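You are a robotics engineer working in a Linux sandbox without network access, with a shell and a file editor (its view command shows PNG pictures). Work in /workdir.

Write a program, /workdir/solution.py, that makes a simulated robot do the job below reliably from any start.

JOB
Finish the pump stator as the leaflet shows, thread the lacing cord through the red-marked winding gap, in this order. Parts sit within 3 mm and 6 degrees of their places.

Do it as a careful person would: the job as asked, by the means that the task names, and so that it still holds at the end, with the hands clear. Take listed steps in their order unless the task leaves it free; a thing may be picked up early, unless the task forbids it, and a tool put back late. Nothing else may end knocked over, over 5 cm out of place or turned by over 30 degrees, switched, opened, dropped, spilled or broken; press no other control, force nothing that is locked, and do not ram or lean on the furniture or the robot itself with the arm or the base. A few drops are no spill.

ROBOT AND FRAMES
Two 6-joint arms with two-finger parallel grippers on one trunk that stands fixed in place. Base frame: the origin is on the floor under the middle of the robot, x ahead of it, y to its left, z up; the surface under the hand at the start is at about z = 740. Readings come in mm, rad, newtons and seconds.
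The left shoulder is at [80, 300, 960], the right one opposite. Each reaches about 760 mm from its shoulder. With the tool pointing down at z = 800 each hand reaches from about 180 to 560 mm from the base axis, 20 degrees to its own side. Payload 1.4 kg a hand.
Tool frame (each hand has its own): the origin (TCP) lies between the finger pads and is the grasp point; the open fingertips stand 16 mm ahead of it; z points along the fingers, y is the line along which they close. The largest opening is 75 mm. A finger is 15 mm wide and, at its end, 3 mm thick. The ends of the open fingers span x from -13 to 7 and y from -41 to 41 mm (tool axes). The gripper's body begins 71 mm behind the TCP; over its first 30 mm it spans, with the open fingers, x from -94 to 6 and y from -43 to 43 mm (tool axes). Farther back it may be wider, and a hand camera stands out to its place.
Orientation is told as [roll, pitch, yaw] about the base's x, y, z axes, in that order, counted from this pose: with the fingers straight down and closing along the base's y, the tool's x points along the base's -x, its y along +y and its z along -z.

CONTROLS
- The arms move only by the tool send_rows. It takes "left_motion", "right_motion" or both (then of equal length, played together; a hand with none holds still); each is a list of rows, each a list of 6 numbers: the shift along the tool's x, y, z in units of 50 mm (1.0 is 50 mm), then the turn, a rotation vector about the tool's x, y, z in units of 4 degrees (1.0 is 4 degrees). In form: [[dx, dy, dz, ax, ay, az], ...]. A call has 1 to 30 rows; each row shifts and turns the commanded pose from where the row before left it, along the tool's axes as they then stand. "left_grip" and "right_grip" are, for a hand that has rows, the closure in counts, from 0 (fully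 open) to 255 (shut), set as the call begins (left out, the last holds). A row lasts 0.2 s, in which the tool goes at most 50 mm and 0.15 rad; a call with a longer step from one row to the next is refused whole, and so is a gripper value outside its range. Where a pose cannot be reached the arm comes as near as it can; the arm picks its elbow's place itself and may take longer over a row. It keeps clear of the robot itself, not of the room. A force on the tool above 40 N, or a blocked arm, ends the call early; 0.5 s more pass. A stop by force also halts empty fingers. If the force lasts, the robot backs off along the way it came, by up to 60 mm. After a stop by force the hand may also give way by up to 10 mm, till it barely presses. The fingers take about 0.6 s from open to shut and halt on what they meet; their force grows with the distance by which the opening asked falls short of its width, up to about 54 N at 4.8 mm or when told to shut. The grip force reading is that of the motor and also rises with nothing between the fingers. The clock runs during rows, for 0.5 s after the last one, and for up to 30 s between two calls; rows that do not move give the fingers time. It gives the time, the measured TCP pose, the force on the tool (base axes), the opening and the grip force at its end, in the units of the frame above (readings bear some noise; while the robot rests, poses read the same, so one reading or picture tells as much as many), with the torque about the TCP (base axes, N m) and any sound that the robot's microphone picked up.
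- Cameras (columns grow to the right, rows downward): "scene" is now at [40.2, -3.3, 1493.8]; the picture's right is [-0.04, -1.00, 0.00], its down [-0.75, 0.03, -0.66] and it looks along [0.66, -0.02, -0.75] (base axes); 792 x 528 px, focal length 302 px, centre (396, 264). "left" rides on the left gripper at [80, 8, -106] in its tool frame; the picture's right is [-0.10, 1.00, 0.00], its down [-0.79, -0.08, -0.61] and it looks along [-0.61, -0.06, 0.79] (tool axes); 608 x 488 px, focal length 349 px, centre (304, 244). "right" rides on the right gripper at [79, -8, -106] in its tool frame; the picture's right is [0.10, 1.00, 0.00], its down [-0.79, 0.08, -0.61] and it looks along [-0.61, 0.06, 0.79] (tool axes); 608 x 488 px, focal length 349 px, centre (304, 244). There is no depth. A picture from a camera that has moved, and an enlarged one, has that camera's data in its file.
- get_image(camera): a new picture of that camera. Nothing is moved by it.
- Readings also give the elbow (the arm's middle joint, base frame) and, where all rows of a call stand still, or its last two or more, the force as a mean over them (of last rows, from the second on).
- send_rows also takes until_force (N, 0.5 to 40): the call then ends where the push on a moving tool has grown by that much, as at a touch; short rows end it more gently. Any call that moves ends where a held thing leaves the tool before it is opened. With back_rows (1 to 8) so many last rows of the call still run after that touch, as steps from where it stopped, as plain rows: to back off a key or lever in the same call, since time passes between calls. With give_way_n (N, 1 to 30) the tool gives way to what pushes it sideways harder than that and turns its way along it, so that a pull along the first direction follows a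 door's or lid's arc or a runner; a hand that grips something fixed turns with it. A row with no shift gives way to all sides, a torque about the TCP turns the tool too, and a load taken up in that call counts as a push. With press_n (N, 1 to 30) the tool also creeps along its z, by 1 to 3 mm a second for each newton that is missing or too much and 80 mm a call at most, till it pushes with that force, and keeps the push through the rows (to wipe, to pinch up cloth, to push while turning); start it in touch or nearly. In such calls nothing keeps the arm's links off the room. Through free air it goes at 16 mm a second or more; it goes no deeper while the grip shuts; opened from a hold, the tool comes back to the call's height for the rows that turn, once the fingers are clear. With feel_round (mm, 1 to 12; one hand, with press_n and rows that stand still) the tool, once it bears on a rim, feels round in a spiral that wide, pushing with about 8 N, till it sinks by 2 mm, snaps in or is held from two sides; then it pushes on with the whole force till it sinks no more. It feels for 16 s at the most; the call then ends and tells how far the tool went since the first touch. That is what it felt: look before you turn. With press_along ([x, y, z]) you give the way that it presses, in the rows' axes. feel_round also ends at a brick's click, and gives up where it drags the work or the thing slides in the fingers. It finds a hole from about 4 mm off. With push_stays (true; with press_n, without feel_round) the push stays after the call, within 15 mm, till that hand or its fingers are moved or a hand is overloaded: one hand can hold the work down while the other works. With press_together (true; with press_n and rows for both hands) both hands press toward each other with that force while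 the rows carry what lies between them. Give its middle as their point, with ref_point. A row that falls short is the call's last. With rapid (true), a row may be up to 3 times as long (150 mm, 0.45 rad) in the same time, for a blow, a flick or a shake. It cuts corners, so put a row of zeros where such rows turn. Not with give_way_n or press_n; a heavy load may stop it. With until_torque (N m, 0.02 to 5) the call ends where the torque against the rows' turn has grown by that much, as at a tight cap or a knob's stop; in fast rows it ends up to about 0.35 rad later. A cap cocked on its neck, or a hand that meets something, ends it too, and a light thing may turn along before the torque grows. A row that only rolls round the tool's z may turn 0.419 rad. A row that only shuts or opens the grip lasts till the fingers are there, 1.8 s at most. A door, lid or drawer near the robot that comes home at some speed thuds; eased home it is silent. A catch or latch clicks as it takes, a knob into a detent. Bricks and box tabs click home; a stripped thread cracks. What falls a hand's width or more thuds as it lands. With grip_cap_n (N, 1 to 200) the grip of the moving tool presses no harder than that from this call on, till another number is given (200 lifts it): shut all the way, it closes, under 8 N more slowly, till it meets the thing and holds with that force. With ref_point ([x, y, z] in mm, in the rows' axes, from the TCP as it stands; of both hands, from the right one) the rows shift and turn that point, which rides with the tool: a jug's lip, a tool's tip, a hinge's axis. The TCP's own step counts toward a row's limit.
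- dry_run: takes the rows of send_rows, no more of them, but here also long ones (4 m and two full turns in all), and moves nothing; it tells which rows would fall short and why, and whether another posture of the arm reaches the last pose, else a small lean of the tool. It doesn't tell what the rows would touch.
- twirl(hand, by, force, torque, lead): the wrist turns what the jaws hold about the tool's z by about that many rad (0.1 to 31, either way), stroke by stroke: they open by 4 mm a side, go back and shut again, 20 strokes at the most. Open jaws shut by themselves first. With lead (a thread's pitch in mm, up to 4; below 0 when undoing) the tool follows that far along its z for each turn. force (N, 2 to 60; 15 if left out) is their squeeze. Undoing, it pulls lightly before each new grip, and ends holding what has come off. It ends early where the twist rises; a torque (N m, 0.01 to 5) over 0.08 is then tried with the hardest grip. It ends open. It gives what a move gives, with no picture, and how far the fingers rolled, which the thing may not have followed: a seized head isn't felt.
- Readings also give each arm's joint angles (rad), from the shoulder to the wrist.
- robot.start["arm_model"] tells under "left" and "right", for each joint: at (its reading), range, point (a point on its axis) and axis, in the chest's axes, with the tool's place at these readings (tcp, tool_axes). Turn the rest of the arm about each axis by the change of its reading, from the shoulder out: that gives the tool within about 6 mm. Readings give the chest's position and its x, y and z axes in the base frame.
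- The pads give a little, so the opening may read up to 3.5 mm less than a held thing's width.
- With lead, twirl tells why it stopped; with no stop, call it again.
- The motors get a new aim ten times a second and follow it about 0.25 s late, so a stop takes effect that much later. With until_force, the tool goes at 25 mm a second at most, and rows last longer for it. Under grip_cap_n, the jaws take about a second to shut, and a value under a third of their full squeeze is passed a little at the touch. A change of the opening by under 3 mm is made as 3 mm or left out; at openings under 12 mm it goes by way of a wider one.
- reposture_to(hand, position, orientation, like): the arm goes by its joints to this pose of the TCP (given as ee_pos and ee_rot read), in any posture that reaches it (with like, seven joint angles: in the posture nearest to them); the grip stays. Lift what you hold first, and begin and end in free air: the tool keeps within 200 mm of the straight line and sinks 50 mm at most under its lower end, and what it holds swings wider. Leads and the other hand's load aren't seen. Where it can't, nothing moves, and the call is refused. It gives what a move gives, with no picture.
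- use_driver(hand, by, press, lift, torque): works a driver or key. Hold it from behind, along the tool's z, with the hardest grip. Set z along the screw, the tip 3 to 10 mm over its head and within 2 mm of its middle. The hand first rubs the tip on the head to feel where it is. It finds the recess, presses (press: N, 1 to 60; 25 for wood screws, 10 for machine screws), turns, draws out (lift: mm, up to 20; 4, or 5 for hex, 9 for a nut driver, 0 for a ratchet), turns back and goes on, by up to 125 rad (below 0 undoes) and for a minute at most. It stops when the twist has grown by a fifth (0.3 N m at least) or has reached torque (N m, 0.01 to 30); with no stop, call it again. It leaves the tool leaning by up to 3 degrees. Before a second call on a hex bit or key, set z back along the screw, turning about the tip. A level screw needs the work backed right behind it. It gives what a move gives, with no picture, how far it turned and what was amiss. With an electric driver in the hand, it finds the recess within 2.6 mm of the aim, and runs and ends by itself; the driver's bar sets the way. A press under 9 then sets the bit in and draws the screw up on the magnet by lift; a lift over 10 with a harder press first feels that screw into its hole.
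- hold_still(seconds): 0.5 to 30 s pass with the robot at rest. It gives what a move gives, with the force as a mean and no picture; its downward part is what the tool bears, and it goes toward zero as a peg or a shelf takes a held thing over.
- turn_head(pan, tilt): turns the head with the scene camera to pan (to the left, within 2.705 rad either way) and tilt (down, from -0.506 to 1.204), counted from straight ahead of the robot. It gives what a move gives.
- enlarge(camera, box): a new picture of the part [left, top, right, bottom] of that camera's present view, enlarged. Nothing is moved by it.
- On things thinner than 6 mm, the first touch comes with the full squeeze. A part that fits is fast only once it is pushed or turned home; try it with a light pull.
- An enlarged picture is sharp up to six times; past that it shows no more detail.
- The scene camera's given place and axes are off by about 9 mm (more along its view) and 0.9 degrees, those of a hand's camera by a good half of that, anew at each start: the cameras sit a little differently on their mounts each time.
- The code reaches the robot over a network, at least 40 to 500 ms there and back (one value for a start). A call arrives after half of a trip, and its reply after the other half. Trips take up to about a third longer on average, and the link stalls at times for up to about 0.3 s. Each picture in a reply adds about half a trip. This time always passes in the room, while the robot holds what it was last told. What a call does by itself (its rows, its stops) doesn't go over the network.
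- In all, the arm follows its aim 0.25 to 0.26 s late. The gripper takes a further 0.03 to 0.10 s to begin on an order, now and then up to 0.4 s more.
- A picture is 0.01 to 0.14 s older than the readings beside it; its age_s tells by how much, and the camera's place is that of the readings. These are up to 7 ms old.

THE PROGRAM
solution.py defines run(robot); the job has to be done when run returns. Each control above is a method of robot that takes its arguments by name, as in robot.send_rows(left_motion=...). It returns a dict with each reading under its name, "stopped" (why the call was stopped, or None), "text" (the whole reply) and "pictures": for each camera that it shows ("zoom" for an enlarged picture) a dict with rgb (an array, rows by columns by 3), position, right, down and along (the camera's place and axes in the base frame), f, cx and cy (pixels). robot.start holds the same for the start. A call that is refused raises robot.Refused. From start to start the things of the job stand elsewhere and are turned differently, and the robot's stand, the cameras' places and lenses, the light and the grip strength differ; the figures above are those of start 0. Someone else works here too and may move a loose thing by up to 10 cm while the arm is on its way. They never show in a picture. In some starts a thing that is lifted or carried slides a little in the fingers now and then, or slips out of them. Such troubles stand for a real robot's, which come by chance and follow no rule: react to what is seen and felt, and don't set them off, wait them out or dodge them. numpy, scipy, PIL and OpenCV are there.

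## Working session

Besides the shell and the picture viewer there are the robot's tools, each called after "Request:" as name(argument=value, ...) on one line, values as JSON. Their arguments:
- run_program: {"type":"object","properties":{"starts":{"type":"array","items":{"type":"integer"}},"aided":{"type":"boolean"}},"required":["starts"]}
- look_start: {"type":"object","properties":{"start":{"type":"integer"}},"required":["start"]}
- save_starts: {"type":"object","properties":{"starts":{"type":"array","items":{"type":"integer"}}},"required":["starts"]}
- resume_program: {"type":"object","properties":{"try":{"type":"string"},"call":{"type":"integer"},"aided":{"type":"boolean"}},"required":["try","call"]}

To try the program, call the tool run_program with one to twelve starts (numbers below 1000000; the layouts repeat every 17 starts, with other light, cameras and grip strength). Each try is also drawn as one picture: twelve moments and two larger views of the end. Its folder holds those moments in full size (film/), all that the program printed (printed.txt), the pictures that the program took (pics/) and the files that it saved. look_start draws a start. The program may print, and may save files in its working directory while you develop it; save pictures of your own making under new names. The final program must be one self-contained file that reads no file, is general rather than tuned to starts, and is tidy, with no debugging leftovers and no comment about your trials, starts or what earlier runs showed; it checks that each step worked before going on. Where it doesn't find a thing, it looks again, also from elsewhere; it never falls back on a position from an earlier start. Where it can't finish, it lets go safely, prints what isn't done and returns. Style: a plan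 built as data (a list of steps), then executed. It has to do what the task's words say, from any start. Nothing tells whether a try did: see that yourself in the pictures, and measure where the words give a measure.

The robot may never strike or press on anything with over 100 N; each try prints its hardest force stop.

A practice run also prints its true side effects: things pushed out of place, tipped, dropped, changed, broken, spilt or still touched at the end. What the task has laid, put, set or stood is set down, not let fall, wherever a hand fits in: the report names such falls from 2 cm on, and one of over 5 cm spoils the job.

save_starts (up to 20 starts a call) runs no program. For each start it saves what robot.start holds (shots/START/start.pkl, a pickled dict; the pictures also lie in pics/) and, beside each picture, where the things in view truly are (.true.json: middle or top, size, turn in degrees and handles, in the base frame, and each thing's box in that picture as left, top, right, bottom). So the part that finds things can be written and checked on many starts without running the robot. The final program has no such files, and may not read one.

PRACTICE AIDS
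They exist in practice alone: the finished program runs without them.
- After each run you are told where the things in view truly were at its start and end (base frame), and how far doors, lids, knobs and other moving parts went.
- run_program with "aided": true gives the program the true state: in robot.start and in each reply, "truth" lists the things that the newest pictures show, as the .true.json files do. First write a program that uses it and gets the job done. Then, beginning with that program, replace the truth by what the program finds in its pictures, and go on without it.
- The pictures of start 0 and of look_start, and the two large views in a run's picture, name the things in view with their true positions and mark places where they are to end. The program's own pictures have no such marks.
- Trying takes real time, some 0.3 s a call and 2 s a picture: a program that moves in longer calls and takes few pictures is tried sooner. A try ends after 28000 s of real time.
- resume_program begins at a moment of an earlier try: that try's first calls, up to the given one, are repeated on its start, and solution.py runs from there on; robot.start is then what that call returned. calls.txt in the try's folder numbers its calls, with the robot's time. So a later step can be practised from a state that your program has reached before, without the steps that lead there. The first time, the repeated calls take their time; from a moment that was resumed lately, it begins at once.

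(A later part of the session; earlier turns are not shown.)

View /tmp/s.png

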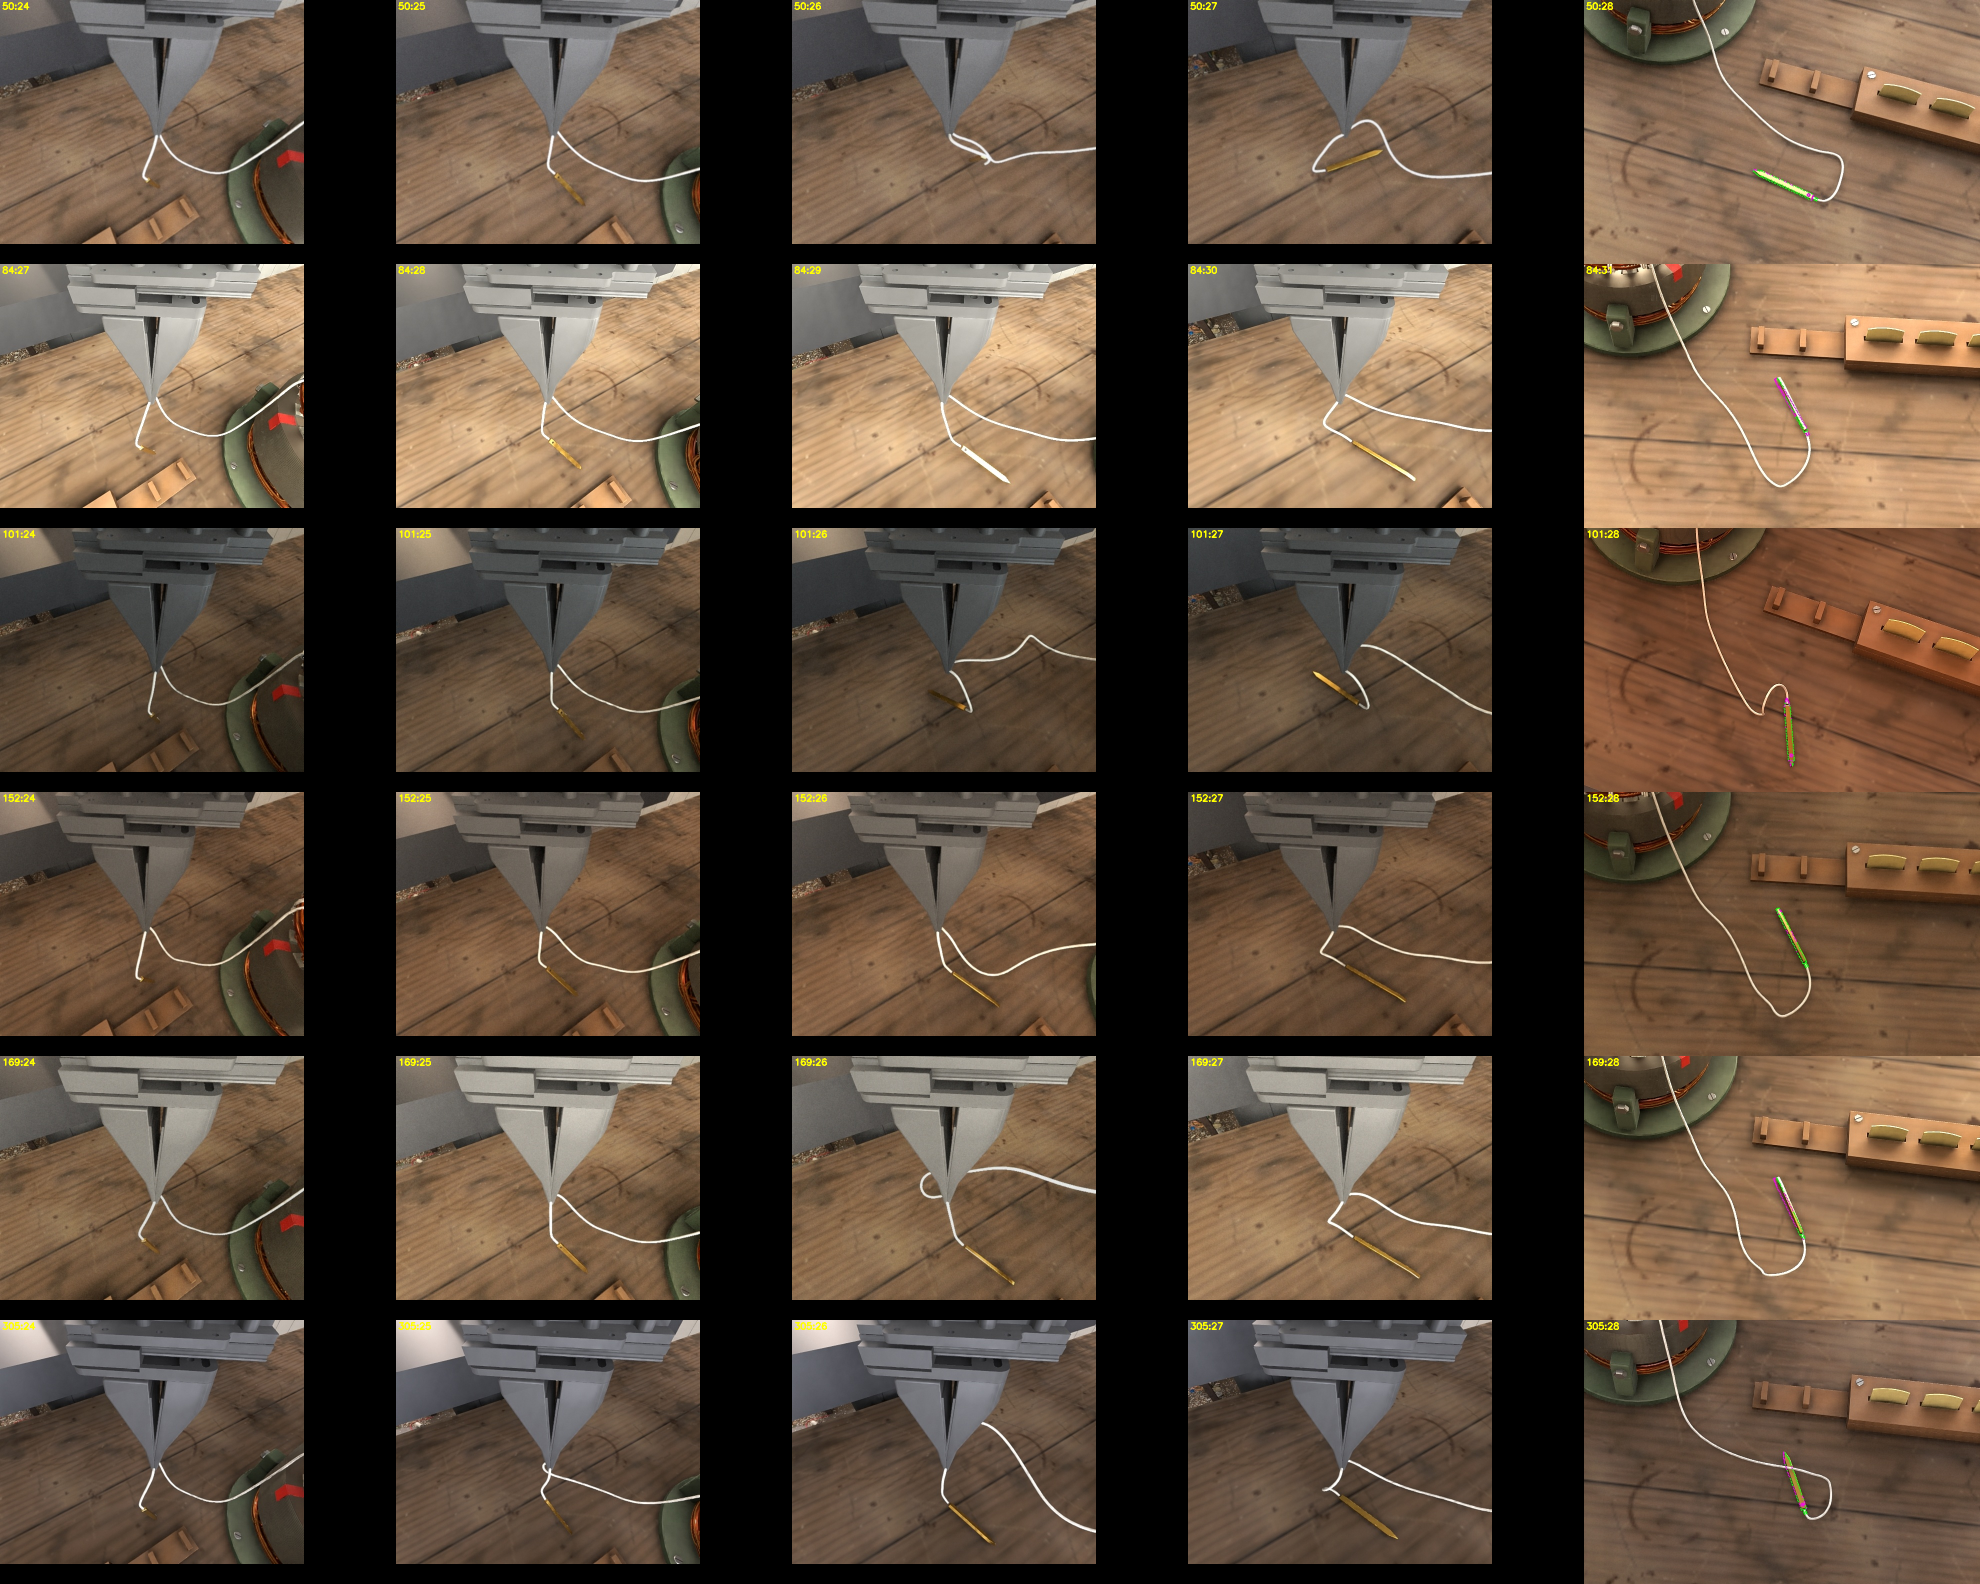

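```bash
cd /workdir/dev; ls; cat hands.py
```

```text
__pycache__
arm.py
ba.py
bak
bench.py
body.py
build.py
calfit.py
calmodel.py
dbg.py
devlog.py
drive.json
drive.py
dryan.py
dryan2.py
dryan3.py
dryan4.py
dryan5.py
e1.py
e10.py
e11.py
e12.py
e13.py
e2.py
e3.py
e4.py
e5.py
e6.py
e7.py
e8.py
e9.py
ed.py
ends.py
exp_push.py
eyes.py
fake.py
feas.py
feas2.py
fing.py
geom.py
grips.py
hands.py
header.txt
heldan.py
heldtest.py
job.py
kin.py
lace.py
looks.py
mo.py
off.py
old_grips.py
old_work.py
ov.py
ovs.py
psheet.py
pushes.py
py
reach.py
rep173.py
resid.py
shapes.py
sheet.py
t_.py
tally.py
taps.py
vision.py
work.py
xl.py
from grips import *

# ---------------------------------------------------------------- taking hold of parts


class Hands(Planner):
    DRIFT = np.diag(spread(0.8, 0.4) ** 2)
    SNUG = np.r_[1.2, 0.4, 1.2, np.radians([1, 2, 1])]
    SLID = np.r_[5, 0.4, 5, np.radians([1.5, 10, 1.5])]
    # A hoisted bodkin comes down here with its tail along x, so that the slack of its cord can't fall across it.
    LANDING = station(Stator.GAP + 8, 175, BENCH) @ turn(Z, -28)

    def settle(self, arm, goal, tolerance, tries=5):
        """Bring the tool to the goal by its readings, but no deeper than what it bears on."""
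        moving = arm.glide(goal)
        for _ in range(tries):
            miss = twist_to(arm.tool, goal)[:3]
            log("  settle", miss, arm.force)
            miss[2] *= miss[2] > 0 or arm.force[2] < 3.5
            if not moving or np.linalg.norm(miss * (1, 1, 0.7)) < tolerance:
                break
            moving = arm.glide(shift(0.8 * miss) @ arm.aim)

    def lead(self, arm, carried, goal, way, step, force=3.5, steer=0.6):
        """Advance a pose that rides on the tool along this way to the goal; False if it bears on something first."""
        lag = max(arm.lag @ way, 0)
        for _ in range(30):
            here = arm.tool @ carried
            miss = twist_to(here, goal)
            ahead = miss[:3] @ way
            log("  lead", ahead, miss[:3] - ahead * way, "lag", arm.lag, arm.force)
            if ahead < 1.2:
                return True
            if -arm.force @ way > force or arm.lag @ way > lag + 12:
                break
            advance = min(ahead, max(ahead / 2, 2.5), step) * way + steer * (miss[:3] - ahead * way)
            turning = steer * miss[3:] * (np.linalg.norm(miss[3:]) > np.radians(1))
            if not arm.glide(nudged(here, np.r_[advance, turning]) @ inv(here) @ arm.aim, pause=2):
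                break
        return False

    def exposed(self, part):
        """Points along a part that are not sunk in a rack, the stator or a hand."""
        points = apply(part.T, part.spine(0, part.LENGTH))
        covered = self.solid_for(None, HERE, part)(points)
        return points if covered.all() else points[~covered]

    def look_at(self, arm, part, doubt, tries, wider=None):
        """Find a part in a hand's own picture, as that arm's readings place it; a poor fit is tried again with the wider doubt."""
        stray = np.sqrt(np.diag(doubt)[:3].max())
        view = self.screen(self.photo(arm, part.centre, part.LENGTH + 25 + 5 * stray), part)
        fit = locate(part, [view], part.T, doubt, tries)
        if fit.share < 0.7 and wider is not None:
            other = locate(part, [view], part.T, wider, 8)
            log("  wide", fit.share, "->", other.share, other.count, twist_to(part.T, other.T))
            fit = other if other.share > max(fit.share + 0.15, 0.75) else fit
        log("look", arm.name, part.NAME, fit.share, fit.count, twist_to(part.T, fit.T),
            np.sqrt(np.diag(fit.covariance))[:3] if fit.count else None, view=view, items=[(part, fit.T)])
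        return fit if fit.count >= 15 else Fit(part.T)

    def lookout(self, arm, part, tool, again):
        """A posture near this hold from which the part is seen from another side."""
        near = arm.joints_for(tool @ shift(-Z * self.BACK_OFF)) + self.chance.normal(0, 0.4 * again, 6)
        unwanted = np.array([unit(part.centre - (tool @ arm.mount)[:3, 3]), part.T[:3, 2]])
        others = [arm.partner.joints] if arm.partner.held else []
        alike = 0.8 if part.racked or others else 0.4

        def cost(sights, postures):
            return np.abs(postures - near) @ (2, 2, 1, 1, 1, 0.5) + 10 * np.maximum(np.abs(sights @ unwanted.T) - alike, 0).sum(1)

        try:
            return self.vantage(arm, self.exposed(part), part, cost, (0 if others else 15, 70), (170, 240), others)
        except Unreachable:
            return arm.joints_for(tool @ shift(-Z * self.BACK_OFF))

    def make_out(self, arm, part, hold, doubt, opening, demands=(0.72, 0.62, 0.52, 0.45)):
        """Look at a part from one place after another till the best fit meets the demand; gives it with its sight line, or None."""
        sightings = []
        for again, demand in enumerate(demands):
            self.travel(arm, self.lookout(arm, part, part.T @ hold.T, again > 0), opening)
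            fit = self.look_at(arm, part, np.diag(doubt ** 2) * (3 if again else 1), 24 if again else 8)
            sightings.append((fit, np.r_[unit(part.centre - arm.camera[:3, 3]), 0, 0, 0]))
            best = max(sightings, key=lambda sighting: sighting[0].share)
            if best[0].share > demand:
                return best
        return None

    def close_in(self, arm, part, hold, doubt):
        """Steer a hand to just short of its hold on a part, by its own pictures."""
        sighting = self.make_out(arm, part, hold, doubt, hold.opening)
        if not sighting:
            raise Trouble(f"the {part.NAME} is not to be seen in the other hand") if arm.partner.held else Lost(part)
        fit, sight = sighting
        if part.racked and not arm.partner.held:
            family = next(family for family in self.racks if isinstance(part, family))
            self.move_rack(family, apply(fit.T, part.middle) - part.centre, part)
        part.T, doubt = fit.T, fit.covariance + 3 * self.DRIFT
        self.travel(arm, arm.joints_for(part.T @ hold.T @ shift(-Z * self.BACK_OFF)))
        # One picture leaves the distance in doubt, so that is settled from here before the fingers come near.
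        fit = self.look_at(arm, part, doubt, 3, doubt + np.outer(sight, sight) * 11 ** 2)
        if fit.share > 0.7:
            part.T = nudged(part.T, sight * (twist_to(part.T, fit.T) @ sight))
        self.settle(arm, part.T @ hold.T @ shift(-Z * 14), 2.5)
        fit = self.look_at(arm, part, doubt, 3, doubt + np.outer(sight, sight) * 6 ** 2)
        if fit.share > 0.4:
            part.T = fit.T

    def grasp(self, arm, part, hold, doubt):
        """Shut the fingers on a part; the hands may still creep meanwhile, so the hold is read off afterward."""
        self.close_in(arm, part, hold, doubt)
        offered = inv(arm.partner.tool) @ part.T
        self.settle(arm, part.T @ hold.T, 1.2)
        log("closing", bool(arm.partner.held), twist_to(HERE, inv(part.T @ hold.T) @ arm.tool))
        shut = any(arm.rest(5 if hold.force > 8 else 14, opening=0, grip_cap_n=hold.force) for _ in range(2))
        astray = twist_to(HERE, inv((arm.partner.tool @ offered if arm.partner.held else part.T) @ hold.T) @ arm.tool)
        log("closed", arm.opening, astray, arm.force)
        if not shut or not -3.5 < arm.opening - hold.width < 2 or arm.opening < min(hold.width - 2, 0.7):
            part.lost, part.misses = not (part.racked or arm.partner.held), part.misses + 1
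            self.back_off(arm, hold.opening)
            raise Trouble(f"the fingers missed the {part.NAME}")
        arm.keep(part, Hold(hold.T @ nudged(HERE, astray * (1, 0, 1, 0, 1, 0)), hold.width))

    def back_off(self, arm, opening):
        arm.held = None
        arm.rest(4, opening=opening)
        arm.glide(arm.aim @ shift(-Z * (self.BACK_OFF + 10)))

    def move_rack(self, family, way, without):
        """Where one part of a rack proves to stand elsewhere, so does the rest of that rack."""
        way = way * (1, 1, 0)
        self.racks[family] = [(middle + way, half) for middle, half in self.racks[family]]
        for part in self.standing([without]):
            if isinstance(part, family) and part.racked and not part.seated:
                part.T = shift(way) @ part.T

    def slack(self, arm, doubt):
        """The covariance of the held part's pose for this doubt in the tool's frame."""
        lever = leverage(arm.tool, (arm.tool @ arm.in_hand)[:3, 3])
        return lever @ np.diag(doubt ** 2) @ lever.T

    def fit_held(self, arm, view, may_have_slid=True):
        """Find the held part in its own hand's picture; a fit that is too poor has no covariance."""
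        part, prior = arm.held, arm.tool @ arm.expected
        self.screen(view, part)
        log_held(self, arm, view, may_have_slid)
        fit = refine(part, [view], arm.tool @ arm.in_hand, self.slack(arm, self.SNUG), (8, 5, 3, 2), prior)
        if min(fit.share, fit.ends) < 0.7 and may_have_slid:
            other = locate(part, [view], prior, self.slack(arm, self.SLID), 8, 2)
            log("  wide", fit.share, fit.ends, "->", other.share, other.ends, other.count, twist_to(HERE, inv(prior) @ other.T))
            gain = other.share - fit.share + max(other.ends - fit.ends - 0.1, 0)
            if gain > 0.25 and other.share > 0.65 and other.count > 40:
                log("SLID")
                fit = other
                arm.keep(part, Hold(inv(fit.T) @ arm.tool, arm.hold.width))
        log("held", part.NAME, fit.share, fit.ends, fit.count, twist_to(HERE, inv(prior) @ fit.T), view=view, items=[(part, fit.T)])
        if fit.share < 0.3:
            return Fit(part.T)
        arm.in_hand, part.T = inv(arm.tool) @ fit.T, fit.T
        return fit

    def inspect(self, arm):
        """See how the held part sits in the fingers."""
        arm.held.T = arm.tool @ arm.in_hand
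        return self.fit_held(arm, self.photo(arm, arm.held.centre, arm.held.LENGTH + 40))

    def pick(self, chain):
        """Take a part up; where it doesn't show in the fingers, its place has to be empty."""
        (arm, hold), part = chain.links[0], chain.part
        doubt = np.r_[7, 7, 3.2, np.radians([2, 2, 2])] if part.racked else spread(3.5, 2)
        part.T = part.home = chain.start
        self.grasp(arm, part, hold, doubt)
        part.home, part.seated = part.T, False
        arm.glide(shift(Z * 40) @ arm.aim, 6)
        if self.inspect(arm).share < (0.6 if hold.width < 2 else 0.3):
            part.T = part.home
            if self.make_out(arm, part, hold, doubt, None, (0.72,)):
                arm.held = None
                raise Trouble(f"the fingers missed the {part.NAME}")
            part.T = arm.tool @ arm.in_hand

    def hand_over(self, chain):
        (giver, given), (taker, taken) = chain.links[:2]
        part = giver.held
        self.travel(giver, giver.joints_for(self.meeting(giver, given, taken)))
        self.inspect(giver)
        if giver.hold is given:
            checkpoint(self, "meeting")
            self.grasp(taker, part, taken, spread(4, 2))
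            self.back_off(giver, given.opening)
            self.inspect(taker)

    def sight_rests(self, view, trusted):
        """Make a hand camera's picture agree with the bodkin's rests, if it shows them; a trusted one tells where they are."""
        boxes = self.racks[Separator][-3:]
        origin, stray = shift(boxes[1][0]), 7 if trusted else 4
        rests = Rests([(middle - origin[:3, 3], half) for middle, half in boxes])
        view.screens = [lambda points: np.any([(np.abs(points - middle) < half - 0.3).all(1) for middle, half in self.boxes], 0)]
        fit = locate(rests, [view], origin, np.r_[stray, stray, 3, np.radians([0.5, 0.5, 1])], 12, 5)
        log("rests", fit.share, fit.count, twist_to(origin, fit.T), view=view, items=[(rests, fit.T)])
        if fit.share > 0.55 and fit.count > 60:
            way = twist_to(origin, fit.T)[:3] * (trusted, trusted, 0)
            self.move_rack(Separator, way, None)
            view.T = shift(way) @ origin @ inv(fit.T) @ view.T

    def hovering(self, part, T):
        """The gap between a part at this pose and what it would rest on."""
        return self.gap(np.insert(apply(T, part.spots), 3, 0, 1), [part])

    def set_down(self, arm, tools):
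        """Lower the held part onto the bench under the roomiest of these tool poses, and let go."""
        part = arm.held
        tools = [shift(Z * (BENCH + 15 - min(apply(T @ arm.in_hand, part.spots)[:, 2].min(), T[2, 3] - 16))) @ T for T in tools]
        tool = max(tools, key=lambda T: min(arm.spare(T), self.clearance(arm, arm.joints_for(T))))
        self.travel(arm, arm.joints_for(tool))
        self.lead(arm, HERE, shift(-Z * 25) @ tool, -Z, 4)
        part.T, part.lost = arm.tool @ arm.in_hand, True
        self.back_off(arm, arm.hold.opening)

    def put_away(self, arm):
        """Lay the held part on a free spot of the bench; one that bears on something is let go where it is."""
        if self.hovering(arm.held, arm.tool @ arm.in_hand) > 1:
            spots = itertools.product((-140, -180, -220), (0, 60, -60, 120, -120), (0, 40, -40))
            self.set_down(arm, [shift(x, y, 0) @ tool_axes(heading, 35) for x, y, heading in spots])
        else:
            self.back_off(arm, arm.hold.opening)

    def refit_lying(self, part, view, T, camera, doubt):
        """Fit a lying part, which another camera saw at T, trying all resting poses that look the same from there."""
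        centre, axis = apply(T, part.middle), T[:3, 2]
        sight = unit(centre - camera[:3, 3])
        hinge = unit(np.cross(sight, axis))
        poses = [shift(centre + sight * depth) @ headed(turn(hinge, angle)[:3, :3] @ axis) @ inv(headed(axis)) @ shift(-centre) @ T
                 for depth in np.arange(-15, 16, 3.0) for angle in range(-32, 33, 4)]
        covariance = np.diag(doubt ** 2)
        covariance[:3, :3] += np.outer(sight, sight) * 6 ** 2
        covariance[3:, 3:] += np.outer(hinge, hinge) * np.radians(10) ** 2
        lever = leverage(shift(centre), T[:3, 3])
        resting = [each for each in poses if abs(self.hovering(part, each)) < 1.9]
        return best_fit(part, [view], resting, 2.5 * doubt[0], T, lever @ covariance @ lever.T)

    def weigh(self, part, view, guesses, camera, doubt, demand):
        """The best of these rated poses, which that camera gave, after a fit to another picture that meets the demand."""
        fits = [(merit, self.refit_lying(part, view, T, camera, doubt)) for merit, T in guesses]
        rated = [(merit + fit.merit + part.favour(view, fit.T), fit.T) for merit, fit in fits if fit.share > demand and fit.count > 20]
        rated = sorted(rated, key=lambda guess: -guess[0])[:4]
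        log("study", [(round(m, 2), round(f.merit, 2), round(f.share, 2), apply(f.T, part.middle).round(1), f.T[2, :3].round(2)) for m, f in fits],
            view=view, items=[(part, rated[0][1])] if rated else [])
        if not rated:
            raise Lost(part)
        return rated

    def study(self, part, camera, strayed):
        """Find out from two sides how a lying part lies; that camera has told roughly where. One that has strayed must show clearly."""
        arm = self.nearest(part.centre)
        guesses, doubt = [(0, part.T @ S) for S in part.LOOKALIKES], spread(3, 3)
        for elevations, trusted in (((65, 85), True), ((25, 40), False)):
            def cost(sights, postures):
                return np.abs(postures - arm.joints).max(1) + 5 * np.abs(sights @ part.T[:3, 2])

            self.travel(arm, self.vantage(arm, self.exposed(part), part, cost, elevations, (170, 240)))
            view = self.photo(arm, part.centre, part.LENGTH + 70)
            self.sight_rests(view, trusted)
            guesses = self.weigh(part, self.screen(view, part), guesses, camera, doubt, 0.58 if strayed and trusted else 0.35)
            part.T, camera, doubt = guesses[0][1], view.T, spread(1.2, 1.2)
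        for _ in range(3):
            part.T = shift(-Z * np.clip(self.hovering(part, part.T), -1.2, 1.2)) @ part.T
        return part.T

    def find(self, part):
        """Search the bench for a lying part; one that lies nowhere may still stand in its rack."""
        part.lost = True
        for T, camera in itertools.islice(self.sightings(part), 8):
            with contextlib.suppress(Lost, Unreachable):
                part.T = self.study(type(part)(T), camera, np.hypot(*(apply(T, part.middle) - part.centre)[:2]) > 60)
                part.lost = part.racked = part.seated = False
                log_truth(part.NAME)
                return
        if not part.racked:
            raise Lost(part)
        part.T, part.lost = part.home, False

    def way_out(self, part):
        """The level way into the open for a lying part, or None if nothing stands close beside it."""
        def gap(way, distance, rise):
            return self.hovering(part, shift(way * distance + Z * rise) @ part.T)

        ways = unit(np.cross(Z, part.T[:3, 2])) * [[1], [-1]]
        if min(gap(way, distance, 2) for way in ways for distance in range(2, 23, 2)) > 0:
            return None
        return max(ways, key=lambda way: sum(gap(way, distance, 2 + distance / 4) for distance in range(2, 29, 2)))

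    def carry_out(self, chain, way):
        """Lift a part that is hemmed in and put it down in the open."""
        arm, hold = chain.links[0]
        self.pick(chain)
        self.set_down(arm, [shift(way * distance) @ chain.start @ hold.T for distance in (25, 30, 35)])

    def floor(self, points):
        """The height of the lowest among the tops that lie under these points."""
        tops = [np.where((np.abs(points - middle) < half)[:, :2].all(1), middle[2] + half[2], BENCH) for middle, half in self.boxes]
        return np.max(tops, 0).min()

    def trace_cord(self, arm, part):
        """Look down on the cord that leaves a lying part; gives frames along it, 2 mm apart."""
        points = apply(part.T, part.spine(0, part.LENGTH + 25))
        self.travel(arm, self.vantage(arm, points, part, self.nearness(arm), (74, 86), (170, 240)))
        view = self.photo(arm, points.mean(0), part.LENGTH + 110)
        self.sight_rests(view, True)
        seen = locate(part, [self.screen(view, part)], part.T, spread(3, 1.5), 12).T
        frames = [shift(Z * (self.floor(apply(T, level_ring((7, 6), 0))) - BENCH)) @ T for T in part.cord(view, seen)]
        log("cord", view=view, items=[(part, seen)] + [(Rests([(np.zeros(3), np.ones(3) * 1.1)]), T) for T in frames[::3]])
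        return frames

    def trail(self, part, cord):
        """The way of fingertips that hang a part from this length of cord and lay it down with the cord nearly taut."""
        hang = part.LENGTH + cord
        arch = [apply(turn(Y, angle), Z * (hang - 6)) for angle in (6, 28, 50)]
        return [part.centre + Z * (hang + 20), *apply(self.LANDING, [Z * (hang + 20), *arch, (hang - cord / 2, 0, cord / 2 + 5)])]

    def hoisting(self, part):
        """An arm, its opening, and the poses of its tool that go astride the part's cord, lift it, and trail it down in the open."""
        nearest = self.nearest(part.centre)
        for arm in (nearest, nearest.partner):
            frames = list(enumerate(self.trace_cord(arm, part)))[self.chance.integers(6, 14):]
            for opening, (k, frame), heading, tilt in itertools.product((24, 18, 12), frames, (0, 180, 20, 200, -20, 160), (8, 20, 35)):
                tool, upright = (frame @ tool_axes(heading, lean) @ shift(1 - Gripper.FRONT, 0, -Gripper.TIP) for lean in (tilt, 0))
                stroke = np.array([shift(Z * height) @ tool for height in (45, 0, 20)]
                                  + [shift(stop - frame[:3, 3]) @ upright for stop in self.trail(part, 2 * k)])
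                if arm.spare(stroke).min() > 12 and all(self.room_at(arm, T, 1.4 * opening, part) > 0.5 for T in stroke):
                    log("tow", opening, k, arm.name, tool[:3, 2], tool[:3, 1], frame[:3, 3])
                    return arm, opening, stroke
        raise Trouble(f"no finger reaches the {part.NAME}")

    def hoist(self, part):
        """Pinch the cord of a part that no grip fits round, and carry the part into the open by it."""
        part.misses = 0
        arm, opening, (above, astride, *onward) = self.hoisting(part)
        self.travel(arm, arm.joints_for(above), opening)
        self.settle(arm, shift(Z * 25) @ astride, 2)
        self.lead(arm, HERE, shift(-Z * 8) @ astride, -Z, 4)
        log("astride", view=self.photo(arm, arm.tool[:3, 3], 140))
        arm.rest(5, opening=0, grip_cap_n=20)
        log("pinched", arm.opening, view=self.photo(arm, arm.tool[:3, 3], 140))
        part.T, part.lost = shift(apply(self.LANDING, X * part.LENGTH / 2) - part.centre) @ part.T, True
        for tool in onward:
            if not arm.glide(tool, 5):
                break
            log("towed", arm.opening, view=self.photo(arm, arm.tool[:3, 3] - Z * 40, 240))
        arm.rest(4, opening=opening)
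        arm.glide(shift(Z * 50) @ arm.aim)
```

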